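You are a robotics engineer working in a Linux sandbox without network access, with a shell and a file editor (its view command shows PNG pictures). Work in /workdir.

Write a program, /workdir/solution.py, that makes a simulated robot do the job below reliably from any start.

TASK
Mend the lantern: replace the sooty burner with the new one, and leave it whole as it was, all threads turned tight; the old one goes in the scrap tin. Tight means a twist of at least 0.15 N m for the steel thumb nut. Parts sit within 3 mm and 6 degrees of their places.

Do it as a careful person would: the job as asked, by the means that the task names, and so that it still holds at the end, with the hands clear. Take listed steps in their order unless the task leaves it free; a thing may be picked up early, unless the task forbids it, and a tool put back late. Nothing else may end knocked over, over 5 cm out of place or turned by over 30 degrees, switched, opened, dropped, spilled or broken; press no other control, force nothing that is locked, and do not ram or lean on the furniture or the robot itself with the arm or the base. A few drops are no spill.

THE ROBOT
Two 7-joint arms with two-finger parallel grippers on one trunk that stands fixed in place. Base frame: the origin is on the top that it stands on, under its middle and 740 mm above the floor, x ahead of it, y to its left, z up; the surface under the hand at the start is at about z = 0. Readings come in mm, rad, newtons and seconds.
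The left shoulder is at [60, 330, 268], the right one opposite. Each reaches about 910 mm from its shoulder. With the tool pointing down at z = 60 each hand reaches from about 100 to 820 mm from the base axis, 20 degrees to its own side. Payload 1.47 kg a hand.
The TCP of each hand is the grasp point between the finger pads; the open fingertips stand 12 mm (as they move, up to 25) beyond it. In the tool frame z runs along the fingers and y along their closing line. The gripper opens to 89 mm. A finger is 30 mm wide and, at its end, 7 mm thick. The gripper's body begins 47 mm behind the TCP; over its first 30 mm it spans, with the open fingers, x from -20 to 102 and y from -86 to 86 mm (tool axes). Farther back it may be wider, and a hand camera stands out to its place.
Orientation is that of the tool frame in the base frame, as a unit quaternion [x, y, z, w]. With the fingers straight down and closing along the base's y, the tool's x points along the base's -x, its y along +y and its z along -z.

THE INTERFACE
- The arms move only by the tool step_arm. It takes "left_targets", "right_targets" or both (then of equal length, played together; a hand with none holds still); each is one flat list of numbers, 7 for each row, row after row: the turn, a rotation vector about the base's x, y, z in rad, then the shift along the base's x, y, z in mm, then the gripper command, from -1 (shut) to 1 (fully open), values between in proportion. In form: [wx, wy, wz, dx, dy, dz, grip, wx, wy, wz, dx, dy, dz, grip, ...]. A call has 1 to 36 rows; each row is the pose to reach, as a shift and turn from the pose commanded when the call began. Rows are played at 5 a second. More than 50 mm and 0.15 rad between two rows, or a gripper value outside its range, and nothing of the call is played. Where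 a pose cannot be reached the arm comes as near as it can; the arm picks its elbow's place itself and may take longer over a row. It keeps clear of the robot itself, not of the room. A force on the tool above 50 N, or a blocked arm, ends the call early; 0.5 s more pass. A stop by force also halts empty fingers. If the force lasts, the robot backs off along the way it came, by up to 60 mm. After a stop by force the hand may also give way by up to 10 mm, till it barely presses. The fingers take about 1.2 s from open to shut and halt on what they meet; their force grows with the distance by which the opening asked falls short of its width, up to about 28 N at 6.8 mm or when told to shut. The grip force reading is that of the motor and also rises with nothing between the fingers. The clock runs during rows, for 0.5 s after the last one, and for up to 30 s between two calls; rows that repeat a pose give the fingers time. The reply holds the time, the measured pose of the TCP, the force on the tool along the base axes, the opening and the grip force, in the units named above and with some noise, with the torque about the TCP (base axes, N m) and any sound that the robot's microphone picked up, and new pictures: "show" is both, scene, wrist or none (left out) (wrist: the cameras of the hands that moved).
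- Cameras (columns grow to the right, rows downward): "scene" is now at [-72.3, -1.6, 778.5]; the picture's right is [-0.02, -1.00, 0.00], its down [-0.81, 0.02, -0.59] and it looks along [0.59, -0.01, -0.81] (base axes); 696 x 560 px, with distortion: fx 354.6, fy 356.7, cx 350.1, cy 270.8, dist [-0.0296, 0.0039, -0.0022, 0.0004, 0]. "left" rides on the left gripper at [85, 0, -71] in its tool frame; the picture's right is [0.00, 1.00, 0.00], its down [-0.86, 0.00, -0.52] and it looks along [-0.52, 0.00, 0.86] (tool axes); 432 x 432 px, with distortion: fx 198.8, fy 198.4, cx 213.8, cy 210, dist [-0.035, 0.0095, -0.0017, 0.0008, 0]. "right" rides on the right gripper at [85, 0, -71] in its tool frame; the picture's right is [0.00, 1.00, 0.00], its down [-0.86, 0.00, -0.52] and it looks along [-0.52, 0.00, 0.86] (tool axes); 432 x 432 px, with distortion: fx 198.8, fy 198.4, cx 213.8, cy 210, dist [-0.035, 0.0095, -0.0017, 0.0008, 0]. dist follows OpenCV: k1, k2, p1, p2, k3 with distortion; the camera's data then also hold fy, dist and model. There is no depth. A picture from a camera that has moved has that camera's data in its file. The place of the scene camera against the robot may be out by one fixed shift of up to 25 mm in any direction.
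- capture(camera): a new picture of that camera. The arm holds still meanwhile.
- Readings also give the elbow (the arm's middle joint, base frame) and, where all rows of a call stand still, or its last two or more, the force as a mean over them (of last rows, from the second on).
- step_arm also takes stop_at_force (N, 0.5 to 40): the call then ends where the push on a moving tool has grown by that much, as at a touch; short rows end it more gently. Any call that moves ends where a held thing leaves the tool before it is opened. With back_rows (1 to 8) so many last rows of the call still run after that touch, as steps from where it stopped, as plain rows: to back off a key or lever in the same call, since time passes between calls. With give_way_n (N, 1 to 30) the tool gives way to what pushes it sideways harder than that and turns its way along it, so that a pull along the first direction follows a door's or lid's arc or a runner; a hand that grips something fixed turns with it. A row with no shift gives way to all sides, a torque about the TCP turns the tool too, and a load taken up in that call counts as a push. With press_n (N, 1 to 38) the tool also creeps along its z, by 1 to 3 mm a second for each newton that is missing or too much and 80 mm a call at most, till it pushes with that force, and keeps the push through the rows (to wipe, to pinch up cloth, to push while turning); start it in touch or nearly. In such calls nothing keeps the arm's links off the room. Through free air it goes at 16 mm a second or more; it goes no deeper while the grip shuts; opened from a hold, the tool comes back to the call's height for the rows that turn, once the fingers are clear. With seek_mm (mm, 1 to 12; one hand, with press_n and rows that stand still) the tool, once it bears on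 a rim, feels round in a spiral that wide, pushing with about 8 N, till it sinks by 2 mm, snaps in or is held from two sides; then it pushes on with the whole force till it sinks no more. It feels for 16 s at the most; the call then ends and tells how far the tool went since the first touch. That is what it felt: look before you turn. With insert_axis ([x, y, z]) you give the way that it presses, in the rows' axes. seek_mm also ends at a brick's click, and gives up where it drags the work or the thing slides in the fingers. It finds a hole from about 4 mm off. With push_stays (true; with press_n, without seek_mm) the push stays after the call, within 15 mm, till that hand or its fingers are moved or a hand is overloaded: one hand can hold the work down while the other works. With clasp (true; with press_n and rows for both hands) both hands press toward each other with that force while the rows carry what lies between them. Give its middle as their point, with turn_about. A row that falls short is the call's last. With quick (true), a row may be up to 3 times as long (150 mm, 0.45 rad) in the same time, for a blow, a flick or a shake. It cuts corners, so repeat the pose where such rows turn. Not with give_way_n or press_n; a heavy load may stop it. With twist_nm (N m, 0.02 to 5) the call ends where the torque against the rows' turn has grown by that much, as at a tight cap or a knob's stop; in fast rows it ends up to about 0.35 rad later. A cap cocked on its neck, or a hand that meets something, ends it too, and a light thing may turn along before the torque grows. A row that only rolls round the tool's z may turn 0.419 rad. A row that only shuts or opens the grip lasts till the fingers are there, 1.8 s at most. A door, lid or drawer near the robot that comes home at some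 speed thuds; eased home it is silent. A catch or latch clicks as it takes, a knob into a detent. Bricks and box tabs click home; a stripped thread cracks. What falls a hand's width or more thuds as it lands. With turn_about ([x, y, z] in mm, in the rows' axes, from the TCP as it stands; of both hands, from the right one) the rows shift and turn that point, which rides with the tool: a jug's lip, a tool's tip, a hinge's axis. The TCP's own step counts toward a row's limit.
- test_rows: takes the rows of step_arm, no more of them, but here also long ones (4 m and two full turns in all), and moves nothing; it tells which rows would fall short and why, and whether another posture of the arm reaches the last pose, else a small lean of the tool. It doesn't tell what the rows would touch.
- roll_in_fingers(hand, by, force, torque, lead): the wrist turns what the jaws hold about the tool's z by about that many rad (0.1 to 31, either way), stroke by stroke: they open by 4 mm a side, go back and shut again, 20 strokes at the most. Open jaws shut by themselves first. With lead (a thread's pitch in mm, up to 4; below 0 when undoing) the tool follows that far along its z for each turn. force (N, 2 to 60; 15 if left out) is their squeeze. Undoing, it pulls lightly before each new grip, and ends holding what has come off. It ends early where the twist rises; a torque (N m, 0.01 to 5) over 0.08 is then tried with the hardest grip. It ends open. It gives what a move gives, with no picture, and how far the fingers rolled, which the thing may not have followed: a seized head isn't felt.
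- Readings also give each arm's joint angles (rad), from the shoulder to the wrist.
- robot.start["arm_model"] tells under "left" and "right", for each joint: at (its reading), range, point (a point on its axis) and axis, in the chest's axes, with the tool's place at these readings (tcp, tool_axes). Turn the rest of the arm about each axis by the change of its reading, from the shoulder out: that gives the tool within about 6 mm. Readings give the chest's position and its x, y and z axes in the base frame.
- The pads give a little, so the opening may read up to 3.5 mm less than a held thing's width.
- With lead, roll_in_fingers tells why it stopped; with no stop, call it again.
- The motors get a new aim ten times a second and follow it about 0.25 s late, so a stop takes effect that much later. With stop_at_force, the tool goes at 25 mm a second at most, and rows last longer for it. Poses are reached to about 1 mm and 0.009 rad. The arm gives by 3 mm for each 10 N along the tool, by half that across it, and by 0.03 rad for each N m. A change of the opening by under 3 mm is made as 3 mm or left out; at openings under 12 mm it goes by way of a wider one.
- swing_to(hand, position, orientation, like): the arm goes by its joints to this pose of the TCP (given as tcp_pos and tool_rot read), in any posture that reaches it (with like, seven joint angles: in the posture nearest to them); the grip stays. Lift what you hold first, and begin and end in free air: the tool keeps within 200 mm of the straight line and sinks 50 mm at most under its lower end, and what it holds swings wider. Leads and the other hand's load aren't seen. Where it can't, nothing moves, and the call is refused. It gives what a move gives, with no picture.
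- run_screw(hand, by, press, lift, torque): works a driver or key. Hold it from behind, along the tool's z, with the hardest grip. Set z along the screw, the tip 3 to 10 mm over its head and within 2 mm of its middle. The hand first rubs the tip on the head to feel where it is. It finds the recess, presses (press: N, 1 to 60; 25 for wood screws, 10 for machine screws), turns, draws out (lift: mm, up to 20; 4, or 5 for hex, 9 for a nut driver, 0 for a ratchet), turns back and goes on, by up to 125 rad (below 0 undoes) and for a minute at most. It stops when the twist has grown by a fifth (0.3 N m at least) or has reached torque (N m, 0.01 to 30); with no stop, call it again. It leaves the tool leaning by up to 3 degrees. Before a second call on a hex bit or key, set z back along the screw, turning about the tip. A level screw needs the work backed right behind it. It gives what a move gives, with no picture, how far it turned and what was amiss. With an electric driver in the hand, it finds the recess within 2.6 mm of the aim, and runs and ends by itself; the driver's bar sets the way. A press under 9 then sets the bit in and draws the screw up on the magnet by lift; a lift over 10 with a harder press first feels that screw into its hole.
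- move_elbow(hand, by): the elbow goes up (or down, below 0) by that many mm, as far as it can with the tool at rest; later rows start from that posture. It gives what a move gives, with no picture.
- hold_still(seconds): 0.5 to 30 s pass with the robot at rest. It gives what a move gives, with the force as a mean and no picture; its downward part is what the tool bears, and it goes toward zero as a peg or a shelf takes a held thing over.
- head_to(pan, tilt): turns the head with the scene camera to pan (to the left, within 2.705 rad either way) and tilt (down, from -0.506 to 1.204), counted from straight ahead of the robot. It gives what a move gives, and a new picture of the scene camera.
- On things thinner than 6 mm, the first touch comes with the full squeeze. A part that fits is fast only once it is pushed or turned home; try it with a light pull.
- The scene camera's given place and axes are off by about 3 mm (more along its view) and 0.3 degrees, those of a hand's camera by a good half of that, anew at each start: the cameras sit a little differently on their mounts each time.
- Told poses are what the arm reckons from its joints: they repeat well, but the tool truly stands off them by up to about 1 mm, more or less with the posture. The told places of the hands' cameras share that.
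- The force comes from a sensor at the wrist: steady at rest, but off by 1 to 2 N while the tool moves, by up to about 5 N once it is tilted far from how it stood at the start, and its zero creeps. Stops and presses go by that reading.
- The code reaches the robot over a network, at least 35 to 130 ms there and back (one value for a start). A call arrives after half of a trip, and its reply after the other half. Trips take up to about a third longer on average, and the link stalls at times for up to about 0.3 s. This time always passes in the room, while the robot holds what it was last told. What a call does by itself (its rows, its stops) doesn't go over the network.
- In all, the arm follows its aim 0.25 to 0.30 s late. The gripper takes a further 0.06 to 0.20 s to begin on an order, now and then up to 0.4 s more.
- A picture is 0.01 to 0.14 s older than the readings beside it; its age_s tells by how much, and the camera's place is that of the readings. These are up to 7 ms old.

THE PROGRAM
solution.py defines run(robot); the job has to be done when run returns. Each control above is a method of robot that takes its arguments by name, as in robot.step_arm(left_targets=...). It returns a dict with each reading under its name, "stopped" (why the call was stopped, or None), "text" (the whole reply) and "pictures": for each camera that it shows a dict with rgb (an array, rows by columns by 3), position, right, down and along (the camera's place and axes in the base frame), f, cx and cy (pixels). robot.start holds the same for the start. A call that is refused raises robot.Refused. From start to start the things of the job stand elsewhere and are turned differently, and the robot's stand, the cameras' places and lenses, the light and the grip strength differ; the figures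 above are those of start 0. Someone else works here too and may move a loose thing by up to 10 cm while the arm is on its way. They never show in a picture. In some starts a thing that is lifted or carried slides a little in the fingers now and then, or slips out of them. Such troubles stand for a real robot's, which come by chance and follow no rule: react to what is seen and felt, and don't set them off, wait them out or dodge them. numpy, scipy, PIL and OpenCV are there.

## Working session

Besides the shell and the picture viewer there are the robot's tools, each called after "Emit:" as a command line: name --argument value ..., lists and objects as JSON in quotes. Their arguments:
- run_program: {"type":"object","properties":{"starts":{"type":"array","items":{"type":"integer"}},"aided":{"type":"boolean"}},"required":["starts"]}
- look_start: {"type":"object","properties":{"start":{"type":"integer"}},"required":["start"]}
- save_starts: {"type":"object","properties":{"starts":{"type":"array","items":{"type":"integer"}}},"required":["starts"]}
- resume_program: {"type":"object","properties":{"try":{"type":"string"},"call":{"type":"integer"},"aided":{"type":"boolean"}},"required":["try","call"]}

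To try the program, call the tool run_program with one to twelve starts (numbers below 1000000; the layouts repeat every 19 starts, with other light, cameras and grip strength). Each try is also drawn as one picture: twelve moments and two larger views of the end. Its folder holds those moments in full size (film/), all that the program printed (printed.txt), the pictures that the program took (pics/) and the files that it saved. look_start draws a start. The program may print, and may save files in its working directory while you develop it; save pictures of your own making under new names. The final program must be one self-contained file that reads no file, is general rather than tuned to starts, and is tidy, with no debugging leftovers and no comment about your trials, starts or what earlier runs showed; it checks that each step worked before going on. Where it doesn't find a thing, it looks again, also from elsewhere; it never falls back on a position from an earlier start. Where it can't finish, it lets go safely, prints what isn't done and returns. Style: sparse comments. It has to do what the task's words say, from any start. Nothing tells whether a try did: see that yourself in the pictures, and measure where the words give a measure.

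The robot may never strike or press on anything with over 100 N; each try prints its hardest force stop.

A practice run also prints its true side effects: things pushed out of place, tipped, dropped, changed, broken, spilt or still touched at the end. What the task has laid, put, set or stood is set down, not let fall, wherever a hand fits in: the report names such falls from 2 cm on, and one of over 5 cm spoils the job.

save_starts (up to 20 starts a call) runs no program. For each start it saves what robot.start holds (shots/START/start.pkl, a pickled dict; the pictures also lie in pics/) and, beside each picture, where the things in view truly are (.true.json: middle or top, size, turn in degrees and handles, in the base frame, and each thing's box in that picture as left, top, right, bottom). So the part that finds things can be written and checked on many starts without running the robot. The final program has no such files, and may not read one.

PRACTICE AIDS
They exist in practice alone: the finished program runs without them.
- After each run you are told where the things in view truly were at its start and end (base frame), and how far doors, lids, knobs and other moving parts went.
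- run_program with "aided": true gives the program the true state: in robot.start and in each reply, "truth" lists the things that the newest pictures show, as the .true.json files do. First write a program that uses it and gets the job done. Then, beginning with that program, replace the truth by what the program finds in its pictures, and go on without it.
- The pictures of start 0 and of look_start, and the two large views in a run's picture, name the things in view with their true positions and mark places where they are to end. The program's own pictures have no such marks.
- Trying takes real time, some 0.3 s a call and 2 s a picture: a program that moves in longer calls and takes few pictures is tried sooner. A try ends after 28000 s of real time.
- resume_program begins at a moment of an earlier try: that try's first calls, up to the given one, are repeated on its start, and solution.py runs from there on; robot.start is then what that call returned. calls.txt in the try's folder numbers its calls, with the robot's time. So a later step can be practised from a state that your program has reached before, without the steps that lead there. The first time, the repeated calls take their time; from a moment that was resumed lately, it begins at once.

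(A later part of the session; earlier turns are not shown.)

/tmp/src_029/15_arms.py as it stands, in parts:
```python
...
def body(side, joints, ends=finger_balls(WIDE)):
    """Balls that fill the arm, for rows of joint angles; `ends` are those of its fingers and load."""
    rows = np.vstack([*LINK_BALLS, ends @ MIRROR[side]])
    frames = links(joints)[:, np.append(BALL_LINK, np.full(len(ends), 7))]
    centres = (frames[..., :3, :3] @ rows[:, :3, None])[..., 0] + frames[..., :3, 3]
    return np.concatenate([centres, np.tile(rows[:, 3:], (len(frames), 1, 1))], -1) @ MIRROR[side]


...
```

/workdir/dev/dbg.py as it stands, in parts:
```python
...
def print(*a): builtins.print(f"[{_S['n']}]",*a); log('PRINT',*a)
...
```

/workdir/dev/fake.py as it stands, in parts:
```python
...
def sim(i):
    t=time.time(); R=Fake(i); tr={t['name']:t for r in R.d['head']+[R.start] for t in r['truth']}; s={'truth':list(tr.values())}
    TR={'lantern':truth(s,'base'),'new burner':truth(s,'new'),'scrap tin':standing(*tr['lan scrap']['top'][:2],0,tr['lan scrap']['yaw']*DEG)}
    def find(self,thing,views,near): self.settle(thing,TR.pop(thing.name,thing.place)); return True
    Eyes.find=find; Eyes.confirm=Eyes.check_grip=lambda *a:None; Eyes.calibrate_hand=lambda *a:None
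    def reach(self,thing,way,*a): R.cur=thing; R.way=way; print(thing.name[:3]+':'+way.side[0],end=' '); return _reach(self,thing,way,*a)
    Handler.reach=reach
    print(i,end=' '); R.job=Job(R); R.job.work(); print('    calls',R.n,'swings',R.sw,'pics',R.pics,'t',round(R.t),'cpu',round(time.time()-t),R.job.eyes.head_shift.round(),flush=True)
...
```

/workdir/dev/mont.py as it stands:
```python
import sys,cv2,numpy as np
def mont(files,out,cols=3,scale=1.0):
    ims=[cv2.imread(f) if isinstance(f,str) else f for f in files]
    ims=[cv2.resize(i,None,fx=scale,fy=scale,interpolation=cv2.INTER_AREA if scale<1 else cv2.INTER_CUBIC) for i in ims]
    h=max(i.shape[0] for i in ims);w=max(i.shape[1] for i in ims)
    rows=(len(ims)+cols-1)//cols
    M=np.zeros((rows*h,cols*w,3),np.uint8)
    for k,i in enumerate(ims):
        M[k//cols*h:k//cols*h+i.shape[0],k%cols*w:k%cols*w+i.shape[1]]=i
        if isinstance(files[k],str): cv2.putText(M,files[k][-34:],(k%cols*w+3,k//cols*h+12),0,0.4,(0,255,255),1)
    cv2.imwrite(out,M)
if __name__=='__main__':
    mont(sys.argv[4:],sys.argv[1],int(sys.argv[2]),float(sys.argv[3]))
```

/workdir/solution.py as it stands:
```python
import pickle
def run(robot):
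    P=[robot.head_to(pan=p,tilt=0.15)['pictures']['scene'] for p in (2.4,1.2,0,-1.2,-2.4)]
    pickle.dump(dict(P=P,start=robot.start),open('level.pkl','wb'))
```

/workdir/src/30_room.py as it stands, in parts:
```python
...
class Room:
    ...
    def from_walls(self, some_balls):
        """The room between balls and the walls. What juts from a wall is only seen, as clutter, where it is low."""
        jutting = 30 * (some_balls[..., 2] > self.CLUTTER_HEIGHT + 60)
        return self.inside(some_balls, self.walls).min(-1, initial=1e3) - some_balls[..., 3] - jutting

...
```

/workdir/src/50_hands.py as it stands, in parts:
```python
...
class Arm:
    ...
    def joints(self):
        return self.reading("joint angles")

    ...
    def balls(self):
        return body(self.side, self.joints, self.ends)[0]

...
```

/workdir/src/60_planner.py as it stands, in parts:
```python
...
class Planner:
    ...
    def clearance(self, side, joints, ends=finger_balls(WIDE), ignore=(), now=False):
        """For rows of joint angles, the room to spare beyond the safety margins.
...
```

```bash
cd /workdir; cat dev/dbg.py dev/mk.py dev/ed.py dev/fake.py; ls dev runs
```

```text
# ======================= DEV ONLY =======================
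import builtins, pickle, time, traceback, os
_log=open('log.txt','w'); _S={'n':0,'t':0,'truth':None,'shots':[],'job':None,'fits':[]}
def log(*a): builtins.print(*a,file=_log,flush=True)
def print(*a): builtins.print(f"[{_S['n']}]",*a); log('PRINT',*a)
def fmt(T): return 'None' if T is None else f'({T[0,3]:.1f} {T[1,3]:.1f} {T[2,3]:.1f} y{yaw_of(T)/DEG:.1f} t{tilt_of(T)/DEG:.1f})'
_KEY={'lantern':'base','scrap tin':'lan scrap'}
def _true(thing,place=None):
    place=thing.place if place is None else place
    c=[t for t in _S['truth'] or [] if _KEY.get(thing.name,thing.name.replace('first ','').replace('second ','')) in t['name']]
    if not c: return ''
    t=min(c,key=lambda t:norm(np.array(t.get('centre') or t['top'])[:2]-place[:2,3])); y=t['yaw']*DEG; p=np.array(t.get('centre') or t['top'])
    if 'burner' in t['name']: p[:2]+=6*np.array([-np.sin(y),np.cos(y)])
    z=t.get('foot_top_z',[0])[0]
    return f"err({place[0,3]-p[0]:.1f} {place[1,3]-p[1]:.1f} {place[2,3]-z:.1f} y{0 if thing.round else wrap(yaw_of(place)-y)/DEG:.0f}) truetilt {t.get('tilt')}"
class _Robot:
    def __init__(s,r): s.r=r; s.start=r.start; s.Refused=r.Refused
    def __getattr__(s,name):
        def f(**kw):
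            _S['n']+=1
            h=kw.get('hand') or ('left' if 'left_targets' in kw else 'right' if 'right_targets' in kw else _S.get('h')); _S['h']=h
            a={k:(len(v)//7 if k.endswith('targets') else np.round(v,2).tolist() if not isinstance(v,str) else v) for k,v in kw.items() if k not in('orientation','hand')}
            try: r=getattr(s.r,name)(**kw)
            except s.Refused as e: log(_S['n'],name,a,'REFUSED',e); raise
            if r.get('pictures'): _S['truth']=r.get('truth'); _S['pic']=r['pictures']
            if name in('capture','head_to'):
                log(_S['n'],name,a)
                if name=='head_to': _S['shots'].append(dict(n=_S['n'],pic=r['pictures']['scene'],truth=r.get('truth'),state=_state(),side='scene'))
                return r
            R=Rotation.from_quat(r[h+'_tool_rot']).as_matrix(); _S['t']=r['t']
            log(_S['n'],r['t'],name[:5],h[0],' '.join(f'{k[-7:]}={v}' for k,v in a.items()),'->',r[h+'_tcp_pos'],f"y{np.degrees(np.arctan2(R[1,0],R[0,0])):.1f}",'F',r[h+'_contact_force'],'T',r[h+'_torque'][2],'w',r[h+'_gripper_width'],r[h+'_joint angles'] if name=='swing_to' else '',(r['stopped'] or '')[:90])
            for ln in r['text'].split('\n'):
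                if ln and not ln.startswith(('left_','right_','chest','head pan','t:','stopped')) and 'joints allow' not in ln and 'so far' not in ln: log('   >>',ln[:300])
            return r
        return f
def _state():
    j=_S['job']
    if not hasattr(j,'arms'): return None
    T=j.table; th=[T.lantern,T.tin,*T.parts]
    return pickle.dumps(dict(things={t.name:{k:v for k,v in vars(t).items() if k in('place','seated','lost','fast','toppled','seat')} for t in th},
        arms={h:dict({k:v for k,v in vars(a).items() if k not in('robot','load','mount','reply','hold')},mount=vars(a.mount),load=a.load and a.load.name,reply={k:v for k,v in a.reply.items() if k not in('pictures','truth')}) for h,a in j.arms.items()},
        worker=j.planner.worker,home=j.table.home,head_shift=j.eyes.head_shift))
def _restore(j,blob,room=None):
    d=pickle.loads(blob); T=j.table; th={t.name:t for t in [T.lantern,T.tin,*T.parts]}
    for n,v in d['things'].items(): vars(th[n]).update(v)
    for h,v in d['arms'].items():
        a=j.arms[h]; vars(a.mount).update(v.pop('mount')); v['load']=th.get(v['load']); vars(a).update(v)
    j.planner.worker,j.table.home,j.eyes.head_shift=d['worker'],d['home'],d['head_shift']
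    if room: T.room=Room.__new__(Room); vars(T.room).update(room)
_refine=refine
def refine(*a,**k):
    T,q=_refine(*a,**k); _S['fits'].append((T,q,a[1])); return T,q
def _spy(cls,name,after):
    f=getattr(cls,name)
    def g(self,*a,**k):
        n=len(_S['fits']); r=None
        try: r=f(self,*a,**k); return r
        finally: after(self,a,r,_S['fits'][n:])
    setattr(cls,name,g)
def _q(fits): return ' '.join(f'q{q:.2f}{np.round((inverse(S)@T)[:3,3],1).tolist()}' for T,q,S in fits)
_spy(Eyes,'hand_view',lambda s,a,r,f:len(a)==1 and _S['shots'].append(dict(n=_S['n'],pic=_S['pic'][a[0].side],truth=_S['truth'],state=_state(),side=a[0].side)))
_spy(Eyes,'confirm',lambda s,a,r,f:log('  CONFIRM',a[0].name,'seated'*a[0].seated,fmt(a[0].place),_q(f),_true(a[0])))
_spy(Eyes,'find',lambda s,a,r,f:log('  FIND',a[0].name,r,fmt(a[0].place),_q(f),_true(a[0])))
_spy(Eyes,'find_fallen',lambda s,a,r,f:log('  FALLEN',a[0].name,r,fmt(a[0].place),len(a[1]),[round(float(x[1]),2) for x in f],_true(a[0])))
_spy(Eyes,'find_seated',lambda s,a,r,f:log('  INSEAT',a[0].name,r,fmt(a[0].place),_q(f),_true(a[0])))
_spy(Planner,'rescue',lambda s,a,r,f:log('  RESCUE',a[0].name,fmt(a[0].place),r and (r[0].side,fmt(r[0].poses[1]),fmt(r[1].poses[1]),fmt(r[2]),np.round(r[1].joints[1],2).tolist())))
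_spy(Eyes,'check_grip',lambda s,a,r,f:log('  GRIP',a[0].load.name,fmt(a[0].load.place),_q(f),_true(a[0].load)))
_spy(Eyes,'calibrate_hand',lambda s,a,r,f:log('  CAL',len(a[0]),np.round(a[0][0].mount.error[:3],2),np.round(a[0][0].mount.error[3:]/DEG,2),_q(f),_true(s.table.lantern)))
_spy(Eyes,'calibrate_head',lambda s,a,r,f:log('  HEAD',np.round(s.head_shift)))
_spy(Handler,'wrench',lambda s,a,r,f:log('  WRENCH',a[1].name,a[3],r))
def _mark(self,name,step,f=Job.attempt):
    log('STEP',name,'call',_S['n'],'t',_S['t'],'cpu',round(time.process_time()))
    _S.setdefault('states',{})[_S['n']]=(name,_state())
    return f(self,name,step)
Job.attempt=_mark
def run(robot):
    job=_S['job']=Job.__new__(Job)
    try:
        r=_Robot(robot)
        if RESUME:
            d=pickle.loads(RESUME); r.start=dict(robot.start,pictures={h:dict(d['pics'][h],rgb=np.zeros((432,432,3),np.uint8)) for h in HANDS})
            job.__init__(r); _restore(job,d['state'],d['room']); _S['n']=d['n']; steps=job.steps(); job.steps=lambda:steps[[n for n,_ in steps].index(d['name']):]
        else: job.__init__(r)
        globals().get('probe',Job.work)(job)
    except Exception: print(traceback.format_exc())
    finally:
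        log('END t',_S['t'],'cpu',round(time.process_time()))
        pickle.dump(dict(shots=_S['shots'],states=_S.get('states'),room=job.table.room and vars(job.table.room),start=r.start),open('rec.pkl','wb'))
# python dev/mk.py [final] | [run call] [probe.py]
import sys,glob,pickle,zlib,base64
a=sys.argv[1:]; s=''.join(open(f).read() for f in sorted(glob.glob('/workdir/src/*.py')))
if a[:1]!=['final']:
    extra=open(a.pop()).read() if a and a[-1].endswith('.py') else ''
    s+=open('/workdir/dev/dbg.py').read()
    if a:
        r=pickle.load(open(f'/workdir/runs/{a[0]}/rec.pkl','rb')); name,st=r['states'][int(a[1])]
        d=dict(name=name,state=st,room=r['room'],n=int(a[1]),pics={h:{k:v for k,v in r['start']['pictures'][h].items() if k!='rgb'} for h in('left','right')})
        s+=f"import zlib,base64\nRESUME=zlib.decompress(base64.b64decode({base64.b64encode(zlib.compress(pickle.dumps(d)))!r}))\n"
    else: s+="RESUME=None\n"
    s+=extra
open('/workdir/solution.py','w').write(s); compile(s,'s','exec'); print(len(s))
def sub(f,a,b):
    import glob
    f=glob.glob(f'/workdir/src/{f}*')[0]; s=open(f).read(); assert s.count(a)==1,(f,a,s.count(a)); open(f,'w').write(s.replace(a,b))
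def span(f,a,b,new):
    import glob
    f=glob.glob(f'/workdir/src/{f}*')[0]; s=open(f).read(); i=s.index(a); j=s.index(b,i) if b else len(s); open(f,'w').write(s[:i]+new+s[j:])
# kinematic stand-in to shake out code errors: vision is stubbed with the truth
from lib import *
WIN={**dict.fromkeys((0,2,7,14,16,17),-90),**dict.fromkeys((3,4,5,6,8,9,13,18),0),**dict.fromkeys((1,10,12),-46),11:134,15:-136}
class Fake:
    class Refused(Exception): pass
    def __init__(s,i):
        s.d=load(f'0{23 if i<10 else 24}_start{i}'); s.start=s.d['start']; s.r=dict(s.start,stopped=None); s.n=0; s.t=0; s.i=i; s.tw=0
        s.T={h:pose(s.start[h+'_tcp_pos'],Rotation.from_quat(s.start[h+'_tool_rot']).as_rotvec()) for h in HANDS}
    def set(s,h,T,q=None,stopped=None):
        s.n+=1; s.T[h]=T; s.r=dict(s.r,stopped=stopped); s.r[h+'_tcp_pos']=T[:3,3]; s.r[h+'_tool_rot']=Rotation.from_matrix(T[:3,:3]).as_quat()
        if q is None:
            q,ok=postures(h,T,s.r[h+'_joint angles'][2]); q=q[0]
            if not ok[0]: print('UNREACH',fmt(T))
        s.r[h+'_joint angles']=q; return s.r
    def head_to(s,pan,tilt): return s.d['head'][int(np.argmin(abs(np.array([1.1,2.2,-1.1,-2.2,0])-pan)))]
    def capture(s,camera): s.pics=getattr(s,'pics',0)+1; return s.start
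    def swing_to(s,hand,position,orientation,like):
        b=body(hand,np.linspace(s.r[hand+'_joint angles'],like,12)); E=s.job.table.room.edges; w=WIN[s.i]*DEG; e=E[np.argmax(E[:,:2]@[np.cos(w),np.sin(w)])]
        D=np.where(b[...,2]>380,Room.inside(b,e[None])[...,0]-b[...,3],999).min(1); s.sw=getattr(s,'sw',0)+1
        import inspect
        if D.min()<80: print(f'<{inspect.stack()[4].function}/{inspect.stack()[6].function[:5]} {np.round(like[:4],1)} {hand[0]} {D[0]:.0f} {D.min():.0f} {D[-1]:.0f}>',end=' ')
        s.t+=2; return s.set(hand,pose(position,Rotation.from_quat(orientation).as_rotvec()),like)
    def hold_still(s,seconds):
        s.t+=.7
        for h in HANDS: s.r[h+'_torque']=[0,0,0]
        return s.r
    def step_arm(s,stop_at_force=None,twist_nm=None,**kw):
        (k,rows),=kw.items(); h=k.split('_')[0]; R=np.reshape(rows,(-1,7)); d=np.diff(np.vstack([np.zeros(7),R]),axis=0); s.t+=.6+.2*len(R)
        assert norm(d[:,3:6]).max()<=50 and norm(d[:,:3]).max()<=0.419 and len(R)<=36
        T=pose(turn=R[-1,:3])@s.T[h]; T[:3,3]=s.T[h][:3,3]+R[-1,3:6]; w=(R[-1,6]+1)/2*89; a=s.job.arms[h]; st=None
        if w<1: w=s.way.hold.width
        s.r=dict(s.r); s.r[h+'_gripper_width']=w; s.r[h+'_torque']=[0,0,.25]
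        if stop_at_force in(2,3,6) and R[-1,5]<0: T=raised(T,5); st='touch'
        if twist_nm==0.08 and s.cur.place[2,3]<156.1: st='twist'
        return s.set(h,T,None,st)
def sim(i):
    t=time.time(); R=Fake(i); tr={t['name']:t for r in R.d['head']+[R.start] for t in r['truth']}; s={'truth':list(tr.values())}
    TR={'lantern':truth(s,'base'),'new burner':truth(s,'new'),'scrap tin':standing(*tr['lan scrap']['top'][:2],0,tr['lan scrap']['yaw']*DEG)}
    def find(self,thing,views,near): self.settle(thing,TR.pop(thing.name,thing.place)); return True
    Eyes.find=find; Eyes.confirm=Eyes.check_grip=lambda *a:None; Eyes.calibrate_hand=lambda *a:None
    def reach(self,thing,way,*a): R.cur=thing; R.way=way; print(thing.name[:3]+':'+way.side[0],end=' '); return _reach(self,thing,way,*a)
    Handler.reach=reach
    print(i,end=' '); R.job=Job(R); R.job.work(); print('    calls',R.n,'swings',R.sw,'pics',R.pics,'t',round(R.t),'cpu',round(time.time()-t),R.job.eyes.head_shift.round(),flush=True)
_reach=Handler.reach
if __name__=='__main__':
    for i in map(int,sys.argv[1:]): sim(i)
dev:
a.png
b.png
ba.py
ba2.py
base.py
cal.pkl
dbg.py
e1.py
e10.py
e11.py
e12.py
e13.py
e14.py
e15.py
e16.py
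e17.py
e18.py
e19.py
e2.py
e20.py
e21.py
e22.py
e3.py
e4.py
e5.py
e6.py
e7.py
e8.py
e9.py
ed.py
fake.py
falls.py
k0.py
k1.py
lib.py
mk.py
mont.py
p0.py
p1.py
p2.py
p3.py
q0.py
q1.py
r1.py
r2.py
r3.py
r4.py
r5.py
r6.py
r7.py
rec.py
s1.py
s2.py
s3.py
s4.py
s5.py
t0.py
t1.py
t2.py
t3.py
t4.py
u1.py
u2.py
u3.py
u4.py
u5.py
v1.py
v2.py
v3.py
v4.py
v5.py
v6.py
v7.py
v8.py
vis.py
w1.py
w2.py
w3.py
w4.py
w5.py
w6.py
w7.py

runs:
002_start0
003_start1
004_start1
005_start17
006_start17
007_start14
007_start16
007_start17
008_start17
008_start36
009_start14
009_start17
010_start17
011_start17
012_start17
013_start17
014_start33
014_start35
014_start36
014_start52
014_start54
014_start55
014_start71
014_start73
015_start17
016_start17
017_start17
018_start17
019_start17
020_start17
021_start17
021_start36
021_start55
022_start112
022_start17
022_start36
022_start55
022_start74
022_start93
023_start0
023_start1
023_start2
023_start3
023_start4
023_start5
023_start6
023_start7
023_start8
023_start9
024_start10
024_start11
024_start12
024_start13
024_start14
024_start15
024_start16
024_start17
024_start18
025_start0
025_start11
025_start17
025_start3
026_start0
027_start191
027_start192
027_start194
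027_start195
027_start196
027_start197
027_start198
027_start199
027_start200
027_start202
027_start203
027_start204
028_start190
028_start192
028_start195
028_start197
028_start200
028_start204
028_start205
028_start206
028_start207
028_start208
028_start209
028_start211
029_start228
029_start230
029_start231
029_start235
029_start236
029_start237
029_start239
029_start242
029_start243
029_start244
029_start245
029_start246
030_start0
030_start1
030_start2
030_start3
030_start4
030_start5
030_start6
030_start7
030_start8
030_start9
031_start10
031_start11
031_start12
031_start13
031_start14
031_start15
031_start16
031_start17
031_start18
```

```bash
cd /workdir/dev; cat lib.py; cat w7.py; (timeout 570 python fake.py 0 1 2 3 4 5 6 7 8 9 > /tmp/f1.txt 2>&1 &  timeout 570 python fake.py 10 11 12 13 14 15 16 17 18 > /tmp/f2.txt 2>&1; wait); cat /tmp/f1.txt /tmp/f2.txt
```

```text
import glob,sys,pickle,json,time
sys.path.insert(0,'/workdir/dev')
exec(compile(''.join(open(f).read() for f in sorted(glob.glob('/workdir/src/*.py'))),'ALL','exec'))
from mont import mont
np.set_printoptions(suppress=True,precision=2,linewidth=160)
def load(run): return pickle.load(open(f'/workdir/runs/{run}/shots.pkl','rb'))
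_CT=pose((85.1,0,-70.3),(-0.426,-0.426,1.529))
def mkview(s,mount,w=None):
    v=View(s,mount); v.tool=v.told@inverse(_CT)
    if w is not None: v.screens=[(fingers(w),v.tool)]
    return v
def truth(s,name,k=0):
    t=[t for t in s['truth'] if name in t['name']][k]; y=t['yaw']*DEG; c=np.array(t['centre'])
    if 'burner' in t['name']: c[:2]+=6*np.array([-np.sin(y),np.cos(y)])
    return standing(c[0],c[1],t['foot_top_z'][0],y)
def overlay(shape,T,v,size=480,pad=12,text='',res=True):
    o=Outline(shape,T,v); px=v.project(apply(T,o.points))
    if len(px)==0: px=v.project(T[None,:3,3]); res=False
    c=(px.min(0)+px.max(0))/2; half=(px.max(0)-px.min(0)).max()/2+pad; k=size/2/half
    M=np.array([[k,0,size/2-k*c[0]],[0,k,size/2-k*c[1]]])
    im=cv2.warpAffine(((v.rgb[...,::-1]/255)**0.75*255).astype(np.uint8),M,(size,size),flags=cv2.INTER_CUBIC)
    if res:
        off,cl=o.offsets(T,1.5)
        for p,f,q in zip(px,off,cl):
            cv2.circle(im,tuple(np.round(M@[*p,1]).astype(int)),1,(0,255,0) if abs(f)<1.2 and q>0.5 else (0,0,255),-1)
    cv2.putText(im,text,(3,13),0,0.45,(0,255,255)); return im
def fmt(T): return f'({T[0,3]:.1f} {T[1,3]:.1f} {T[2,3]:.1f} y{yaw_of(T)/DEG:.1f} t{tilt_of(T)/DEG:.1f})'
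def survey(i):
    d=load(f'0{23 if i<10 else 24}_start{i}'); s=d['start']; V=[]
    Q={h:np.array(s[h+'_joint angles']) for h in HANDS}; B={h:body(h,Q[h])[0] for h in HANDS}; m=Mount(12,0.005)
    for r in d['head']:
        v=View(r['pictures']['scene'],m); v.blank(np.vstack([B['left'],B['right'],TRUNK[:-3]])); V.append(v)
    for h in HANDS:
        v=mkview(s['pictures'][h],Mount(1.5,0.003),89); v.blank(np.vstack([B[h][BALL_LINK<6],B[OTHER[h]],TRUNK])); V.append(v)
    tr={t['name']:t for r in d['head']+[s] for t in r['truth']}
    return V,Q,tr
from fake import *
def bring(self):
    P=self.planner; T=self.table; a=P.awkwardness(T.lantern.place); g=P.workplace()
    print(fmt(T.lantern.place),round(min(a[0],999)),a[1],'tight',round(float(P.tightness(T.lantern.place[None,:2,3])[0])),g is not None and round(float(P.tightness(g[None,:2,3])[0])),'->',g is not None and (fmt(g),round(P.awkwardness(g)[0]),P.awkwardness(g)[1],'haul',P.haul(g).side,round(P.haul(g).cost)),end=' ')
Job.bring_near=bring; _steps=Job.steps; Job.steps=lambda s:_steps(s)[:2]
for i in map(int,sys.argv[1:]): sim(i)
0 <<genexpr>/clear [-0.2 -0.3  0.4  1.8] r 63 63 98> fir:l sec:l hoo:l glo:l soo:l new:l glo:l hoo:l fir:l sec:l The lantern is mended.
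    calls 415 swings 49 pics 43 t 691 cpu 33 [-12.   4. -11.]
1 lan:l fir:l sec:l hoo:l glo:l soo:l new:l glo:l hoo:l fir:l sec:l lan:l The lantern is mended.
    calls 440 swings 49 pics 47 t 732 cpu 27 [ -6.  -9. -10.]
2 <<genexpr>/clear [-0.1 -0.2  0.4  1.8] r 68 68 95> lan:l fir:l sec:l hoo:l glo:l soo:l new:l glo:l hoo:l fir:l sec:l lan:l The lantern is mended.
    calls 448 swings 57 pics 47 t 743 cpu 39 [ -8.   5. -11.]
3 lan:l fir:r sec:r hoo:r glo:r soo:l new:r glo:r hoo:r fir:r sec:r lan:r The lantern is mended.
    calls 460 swings 65 pics 50 t 775 cpu 38 [0. 0. 0.]
4 lan:r fir:l sec:l hoo:l glo:l soo:l new:l glo:l hoo:l fir:l sec:l lan:l The lantern is mended.
    calls 453 swings 63 pics 47 t 760 cpu 32 [-8.  4.  0.]
5 lan:r fir:r sec:r hoo:r glo:r soo:r new:r glo:r hoo:r fir:r sec:r lan:r The lantern is mended.
    calls 443 swings 50 pics 47 t 750 cpu 35 [-8. -0.  1.]
6 lan:r fir:r sec:r hoo:r glo:r soo:r new:r glo:r hoo:r fir:r sec:r lan:r The lantern is mended.
    calls 437 swings 44 pics 47 t 738 cpu 21 [-8. -6. -5.]
7 <<genexpr>/clear [-0.7 -0.9  0.4  2.2] r 59 59 138> lan:l fir:l <<genexpr>/go [-0.2 -0.1  0.4  1.7] r 81 74 74> sec:l <<genexpr>/go [-0.7 -0.9  0.4  2.2] r 74 74 128> hoo:l <<genexpr>/go [-0.2 -0.1  0.4  1.7] r 128 74 74> <<genexpr>/go [-0.1  0.1  0.4  1. ] r 74 68 68> <<genexpr>/go [-0.9 -0.7  0.4  1.6] r 68 66 121> glo:l soo:l new:l glo:l hoo:l fir:l sec:l <<genexpr>/go [-0.2 -0.1  0.4  1.7] r 81 74 74> <<genexpr>/go [-0.7 -0.9  0.4  2.2] r 74 74 128> lan:l The lantern is mended.
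    calls 455 swings 64 pics 47 t 772 cpu 91 [-9.  4. -8.]
8 lan:r fir:r sec:r hoo:r glo:r soo:r new:r glo:r hoo:r fir:r sec:r lan:r The lantern is mended.
    calls 452 swings 59 pics 47 t 764 cpu 39 [ 9. 17. -1.]
9 lan:l fir:l sec:l hoo:l glo:l soo:l new:l glo:l hoo:l fir:l sec:l lan:l The lantern is mended.
    calls 438 swings 45 pics 47 t 741 cpu 39 [-6.  1. -3.]
10 fir:r sec:r hoo:r glo:r soo:r new:r glo:r hoo:r fir:r sec:r The lantern is mended.
    calls 411 swings 45 pics 43 t 683 cpu 25 [  5.  -1. -14.]
11 lan:r fir:r sec:r hoo:r glo:r soo:r new:r glo:r hoo:r fir:r sec:r lan:r The lantern is mended.
    calls 467 swings 76 pics 47 t 784 cpu 45 [-19.   3.   5.]
12 <<genexpr>/go [ 1.8 -0.7  0.   1.7] r 189 79 79> <<genexpr>/go [ 2.4 -0.6  0.   1.8] r 79 79 88> lan:r While trying to bring the lantern within easy reach: there is no free way for the right arm
lan:l While trying to take off the first thumb nut: there is no free way for the right arm
While trying to take off the first thumb nut: there is no free way for the right arm
While trying to take off the first thumb nut: there is no free way for the right arm
<go/locat [ 2.4 -0.6  0.   1.8] r 120 78 78> <go/locat [ 1.7 -0.6  0.   1.8] r 78 78 85> fir:r sec:r hoo:l glo:r soo:l <<genexpr>/go [ 1.9 -0.7  0.   1.7] r 112 66 66> <<genexpr>/go [ 2.4 -0.6  0.   1.8] r 66 66 78> <<genexpr>/go [ 2.4 -0.5  0.   2. ] r 78 78 105> new:r <go/reach [ 2.4 -0.7  0.   1.7] r 105 66 66> <go/reach [ 1.6 -0.5  0.   1.7] r 66 66 105> glo:r hoo:l <<genexpr>/go [ 2.4 -0.7  0.   1.7] r 106 66 66> <<genexpr>/go [ 2.4 -0.5  0.   2. ] r 66 66 105> fir:r <<genexpr>/go [ 2.4 -0.7  0.   1.7] r 105 66 66> <<genexpr>/go [ 1.6 -0.5  0.   1.7] r 66 66 108> sec:r lan:l The lantern is mended.
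    calls 489 swings 93 pics 51 t 818 cpu 132 [  3.  -1. -16.]
13 lan:l fir:l sec:l hoo:l glo:l soo:l new:l glo:l hoo:l fir:l sec:l lan:l The lantern is mended.
    calls 440 swings 49 pics 47 t 742 cpu 34 [-1.  3. -1.]
14 <<genexpr>/clear [-0.2 -0.6  0.3  2. ] r 69 69 114> lan:l fir:l sec:l hoo:l glo:l soo:l new:l glo:l hoo:l fir:l sec:l lan:l The lantern is mended.
    calls 442 swings 51 pics 47 t 731 cpu 31 [-16.   7. -14.]
15 fir:r sec:l hoo:r glo:r soo:r new:r glo:r hoo:r fir:r sec:l The lantern is mended.
    calls 427 swings 57 pics 46 t 710 cpu 18 [ -2.   4. -12.]
16 <<genexpr>/clear [ 0.  -0.1  0.4  1.7] r 59 59 91> fir:l sec:l hoo:l glo:l soo:l new:l glo:l hoo:l fir:l sec:l The lantern is mended.
    calls 413 swings 47 pics 43 t 687 cpu 23 [-12.  -5. -12.]
17 <<genexpr>/clear [-0.7 -0.9  0.4  2.2] r 56 56 138> lan:l fir:l sec:l hoo:l glo:l <<genexpr>/go [ 1.3 -0.1  0.4  1.7] r 90 77 77> soo:l new:l glo:l hoo:l fir:l sec:l lan:l <<genexpr>/clear [ 0.8 -0.1  0.4  1.5] r 77 77 92> The lantern is mended.
    calls 444 swings 53 pics 47 t 735 cpu 39 [-13.   1. -13.]
18 lan:r fir:r sec:r hoo:r glo:r soo:r new:r glo:r hoo:r fir:r sec:r lan:r The lantern is mended.
    calls 440 swings 47 pics 47 t 748 cpu 28 [-10.   6.  -5.]
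```

```bash
cd /workdir/dev; (timeout 570 python w7.py 0 1 2 3 4 5 6 7 8 9 > /tmp/f1.txt 2>&1 &  timeout 570 python w7.py 10 11 12 13 14 15 16 17 18 > /tmp/f2.txt 2>&1; wait); cat /tmp/f1.txt /tmp/f2.txt | grep -v calls | sed 's/<<genexpr>[^>]*>//g; s/The lantern is mended.//'
```

```text
0  (647.0 75.0 0.0 y-151.0 t0.0) 20 left tight 7 False -> False 
1 (330.0 72.0 0.0 y-134.0 t0.0) 1 right tight 59 0 -> ('(380.0 335.0 0.0 y-134.0 t0.0)', 2, 'left', 'haul', 'left', 16) 
2  (684.0 33.0 0.0 y-131.0 t0.0) 999 left tight 29 0 -> ('(625.0 125.0 0.0 y-131.0 t0.0)', 3, 'left', 'haul', 'left', 22) 
3 (38.0 187.0 0.0 y-101.0 t0.0) 999 left tight 90 0 -> ('(310.0 -50.0 0.0 y-101.0 t0.0)', 1, 'right', 'haul', 'left', 72) 
4 (170.0 116.0 0.0 y-90.0 t0.0) 50 right tight 60 46 -> ('(380.0 -85.0 0.0 y-90.0 t0.0)', 1, 'left', 'haul', 'right', 14) 
5 (191.0 174.0 0.0 y-104.0 t0.0) 61 right tight 66 0 -> ('(485.0 -155.0 0.0 y-104.0 t0.0)', 2, 'right', 'haul', 'right', 59) 
6 (100.0 151.0 0.0 y-124.0 t0.0) 999 left tight 60 0 -> ('(380.0 -190.0 0.0 y-124.0 t0.0)', 1, 'right', 'haul', 'right', 60) 
7  (620.0 -7.0 0.0 y-158.0 t0.0) 999 left tight 49 0 -> ('(380.0 -155.0 0.0 y-158.0 t0.0)', 3, 'left', 'haul', 'left', 61) 
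8 (234.0 402.0 0.0 y-111.0 t0.0) 999 left tight 95 0 -> ('(310.0 -50.0 0.0 y-111.0 t0.0)', 1, 'right', 'haul', 'right', 79) 
9 (250.0 345.0 0.0 y-43.0 t0.0) 999 left tight 97 0 -> ('(310.0 -120.0 0.0 y-43.0 t0.0)', 1, 'left', 'haul', 'left', 66) 
10 (356.0 72.0 0.0 y-168.0 t0.0) 2 right tight 38 False -> False 
11 (194.0 -78.0 0.0 y58.0 t0.0) 8 right tight 42 0 -> ('(310.0 90.0 0.0 y58.0 t0.0)', 1, 'right', 'haul', 'right', 15) 
12   (291.0 74.0 0.0 y-139.0 t0.0) 35 right tight 51 43 -> ('(275.0 20.0 0.0 y-139.0 t0.0)', 3, 'right', 'haul', 'right', 14) 
13 (110.0 185.0 0.0 y-88.0 t0.0) 999 left tight 83 0 -> ('(485.0 20.0 0.0 y-88.0 t0.0)', 2, 'left', 'haul', 'left', 71) 
14  (600.0 -11.0 0.0 y-166.0 t0.0) 999 left tight 55 0 -> ('(590.0 125.0 0.0 y-166.0 t0.0)', 1, 'left', 'haul', 'left', 14) 
15 (345.0 -16.0 0.0 y65.0 t0.0) 1 right tight 46 False -> False 
16  (595.0 88.0 0.0 y173.0 t0.0) 1 left tight 40 False -> False 
17  (506.0 -82.0 0.0 y179.0 t0.0) 17 left tight 47 0 -> ('(380.0 -120.0 0.0 y179.0 t0.0)', 2, 'left', 'haul', 'left', 14) 
18 (234.0 222.0 0.0 y-56.0 t0.0) 90 right tight 64 4 -> ('(485.0 -260.0 0.0 y-56.0 t0.0)', 3, 'right', 'haul', 'right', 58) 
```

```bash
cd /workdir/dev; cat > w8.py <<'E'
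from fake import *
_route=Planner.route
def route(self,side,goal):
    t=time.time(); r=_route(self,side,goal); a=self.arms[side]
    room=self.table.room
    print('\n ROUTE',side,np.round(a.joints,1),'->',np.round(goal,1),r and len(r),'wall',round(room.from_walls(a.balls[sum(BALL_LINK<2):]).min()),round(room.from_walls(body(side,goal)[0][sum(BALL_LINK<2):]).min()),'clr',self.clearance(side,np.array([a.joints,goal]),a.ends,[a.load],True).round(),'other',np.round(self.arms[OTHER[side]].joints[:4],1),round(time.time()-t,1),end=' ')
    return r
Planner.route=route
_steps=Job.steps; N=int(sys.argv[2]); Job.steps=lambda s:_steps(s)[:N]
_w=Job.work
def work(s):
    _w(s); print(s.table.room.edges,s.table.room.walls)
Job.work=work
sim(int(sys.argv[1]))
E
python w8.py 12 2
```

```text
12 
 ROUTE left [ 1.1 -0.6 -0.4  2.  -0.2  1.7 -2.4] -> [-0.3 -0.1  0.   1.7  0.   1.6 -0. ] 2 wall -21 79 clr [10. 96.] other [ 0.9 -0.3 -0.3  1.8] 0.9 
 ROUTE right [ 0.9 -0.3 -0.3  1.8 -0.1  1.6 -2.5] -> [-0.2 -0.6  0.4  2.   0.2  1.6 -0.3] 1 wall 95 71 clr [55. 31.] other [-0.3 -0.1  0.   1.7] 0.0 
 ROUTE right [-0.2 -0.6  0.4  2.   0.2  1.6 -0.3] -> [ 1.1 -0.1  0.   2.   0.   1.3  0. ] 1 wall 76 132 clr [36. 71.] other [-0.3 -0.1  0.   1.7] 0.0 
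 ROUTE left [-0.3 -0.1  0.   1.7  0.   1.6 -0. ] -> [ 0.8 -0.1 -0.4  1.7 -0.1  1.6  0. ] 1 wall 79 80 clr [39. 40.] other [ 1.1 -0.1  0.   2. ] 0.0 
 ROUTE right [ 1.1 -0.1  0.   2.   0.   1.3  0. ] -> [ 1.4 -0.2  0.   2.   0.   1.3 -0.2] 1 wall 132 109 clr [68. 69.] other [ 0.8 -0.1 -0.4  1.7] 0.0 
 ROUTE right [ 1.4 -0.2  0.   2.   0.   1.3 -0.2] -> [ 1.7 -0.6  0.4  2.   0.2  1.6 -0.3] 3 wall 109 66 clr [69. 22.] other [ 0.8 -0.1 -0.4  1.7] 2.1 <<genexpr>/go [ 1.8 -0.7  0.   1.7] r 189 79 79> <<genexpr>/go [ 2.4 -0.6  0.   1.8] r 79 79 88> 
 ROUTE left [ 0.8 -0.1 -0.4  1.7 -0.1  1.6  0. ] -> [ 1.  -0.1  0.4  2.   0.1  1.3 -0.7] 1 wall 80 70 clr [40. 30.] other [ 1.7 -0.6  0.4  2. ] 0.0 lan:r 
 ROUTE left [ 1.  -0.1  0.4  2.   0.1  1.3 -0.7] -> [-1.3 -0.1  0.4  1.7  0.1  1.6 -0. ] 1 wall 65 69 clr [25. 29.] other [ 1.7 -0.6  0.4  2. ] 0.0 
 ROUTE right [ 1.7 -0.6  0.4  2.   0.2  1.6 -0.3] -> [ 1.1 -0.   0.   2.   0.   1.2  0.1] None wall 56 132 clr [16. 42.] other [-1.3 -0.1  0.4  1.7] 2.9 
 ROUTE right [ 1.7 -0.6  0.4  2.   0.2  1.6 -0.3] -> [ 1.1 -0.   0.   2.   0.   1.2  0.1] None wall 56 132 clr [16. 42.] other [-1.3 -0.1  0.4  1.7] 2.8 
 ROUTE right [ 1.7 -0.6  0.4  2.   0.2  1.6 -0.3] -> [ 1.1 -0.   0.   2.   0.   1.2  0.1] None wall 56 132 clr [16. 42.] other [-1.3 -0.1  0.4  1.7] 3.1 
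 ROUTE right [ 1.7 -0.6  0.4  2.   0.2  1.6 -0.3] -> [ 0.8 -0.1  0.   1.7  0.   1.6  0. ] None wall 56 133 clr [16. 93.] other [-1.3 -0.1  0.4  1.7] 2.9 
 ROUTE right [ 1.7 -0.6  0.4  2.   0.2  1.6 -0.3] -> [ 1.  -0.1  0.   1.7  0.   1.6  0. ] None wall 56 124 clr [16. 84.] other [-1.3 -0.1  0.4  1.7] 2.5 
 ROUTE right [ 1.7 -0.6  0.4  2.   0.2  1.6 -0.3] -> [ 0.3 -0.1  0.4  1.7  0.1  1.6 -0. ] None wall 56 134 clr [16. 94.] other [-1.3 -0.1  0.4  1.7] 3.1 
 ROUTE right [ 1.7 -0.6  0.4  2.   0.2  1.6 -0.3] -> [ 1.1 -0.   0.   2.   0.   1.2  0.1] None wall 56 132 clr [16. 42.] other [-1.3 -0.1  0.4  1.7] 2.9 While trying to bring the lantern within easy reach: there is no free way for the right arm
lan:l 
 ROUTE left [-1.3 -0.1  0.4  1.7  0.1  1.6 -0. ] -> [0.8 0.  0.  1.9 0.1 1.6 0.2] 2 wall 69 99 clr [32. 44.] other [ 1.7 -0.6  0.4  2. ] 1.1 The lantern is mended.
[[  0.69   0.72 960.  ]
 [ -0.72   0.69 365.  ]
 [ -0.69  -0.72 430.  ]
 [  0.72  -0.69 535.  ]] [[  0.69   0.72 960.  ]
 [ -0.72   0.69 365.  ]
 [ -0.69  -0.72 430.  ]
 [  0.72  -0.69 535.  ]]
    calls 36 swings 21 pics 5 t 62 cpu 39 [  3.  -1. -16.]
```

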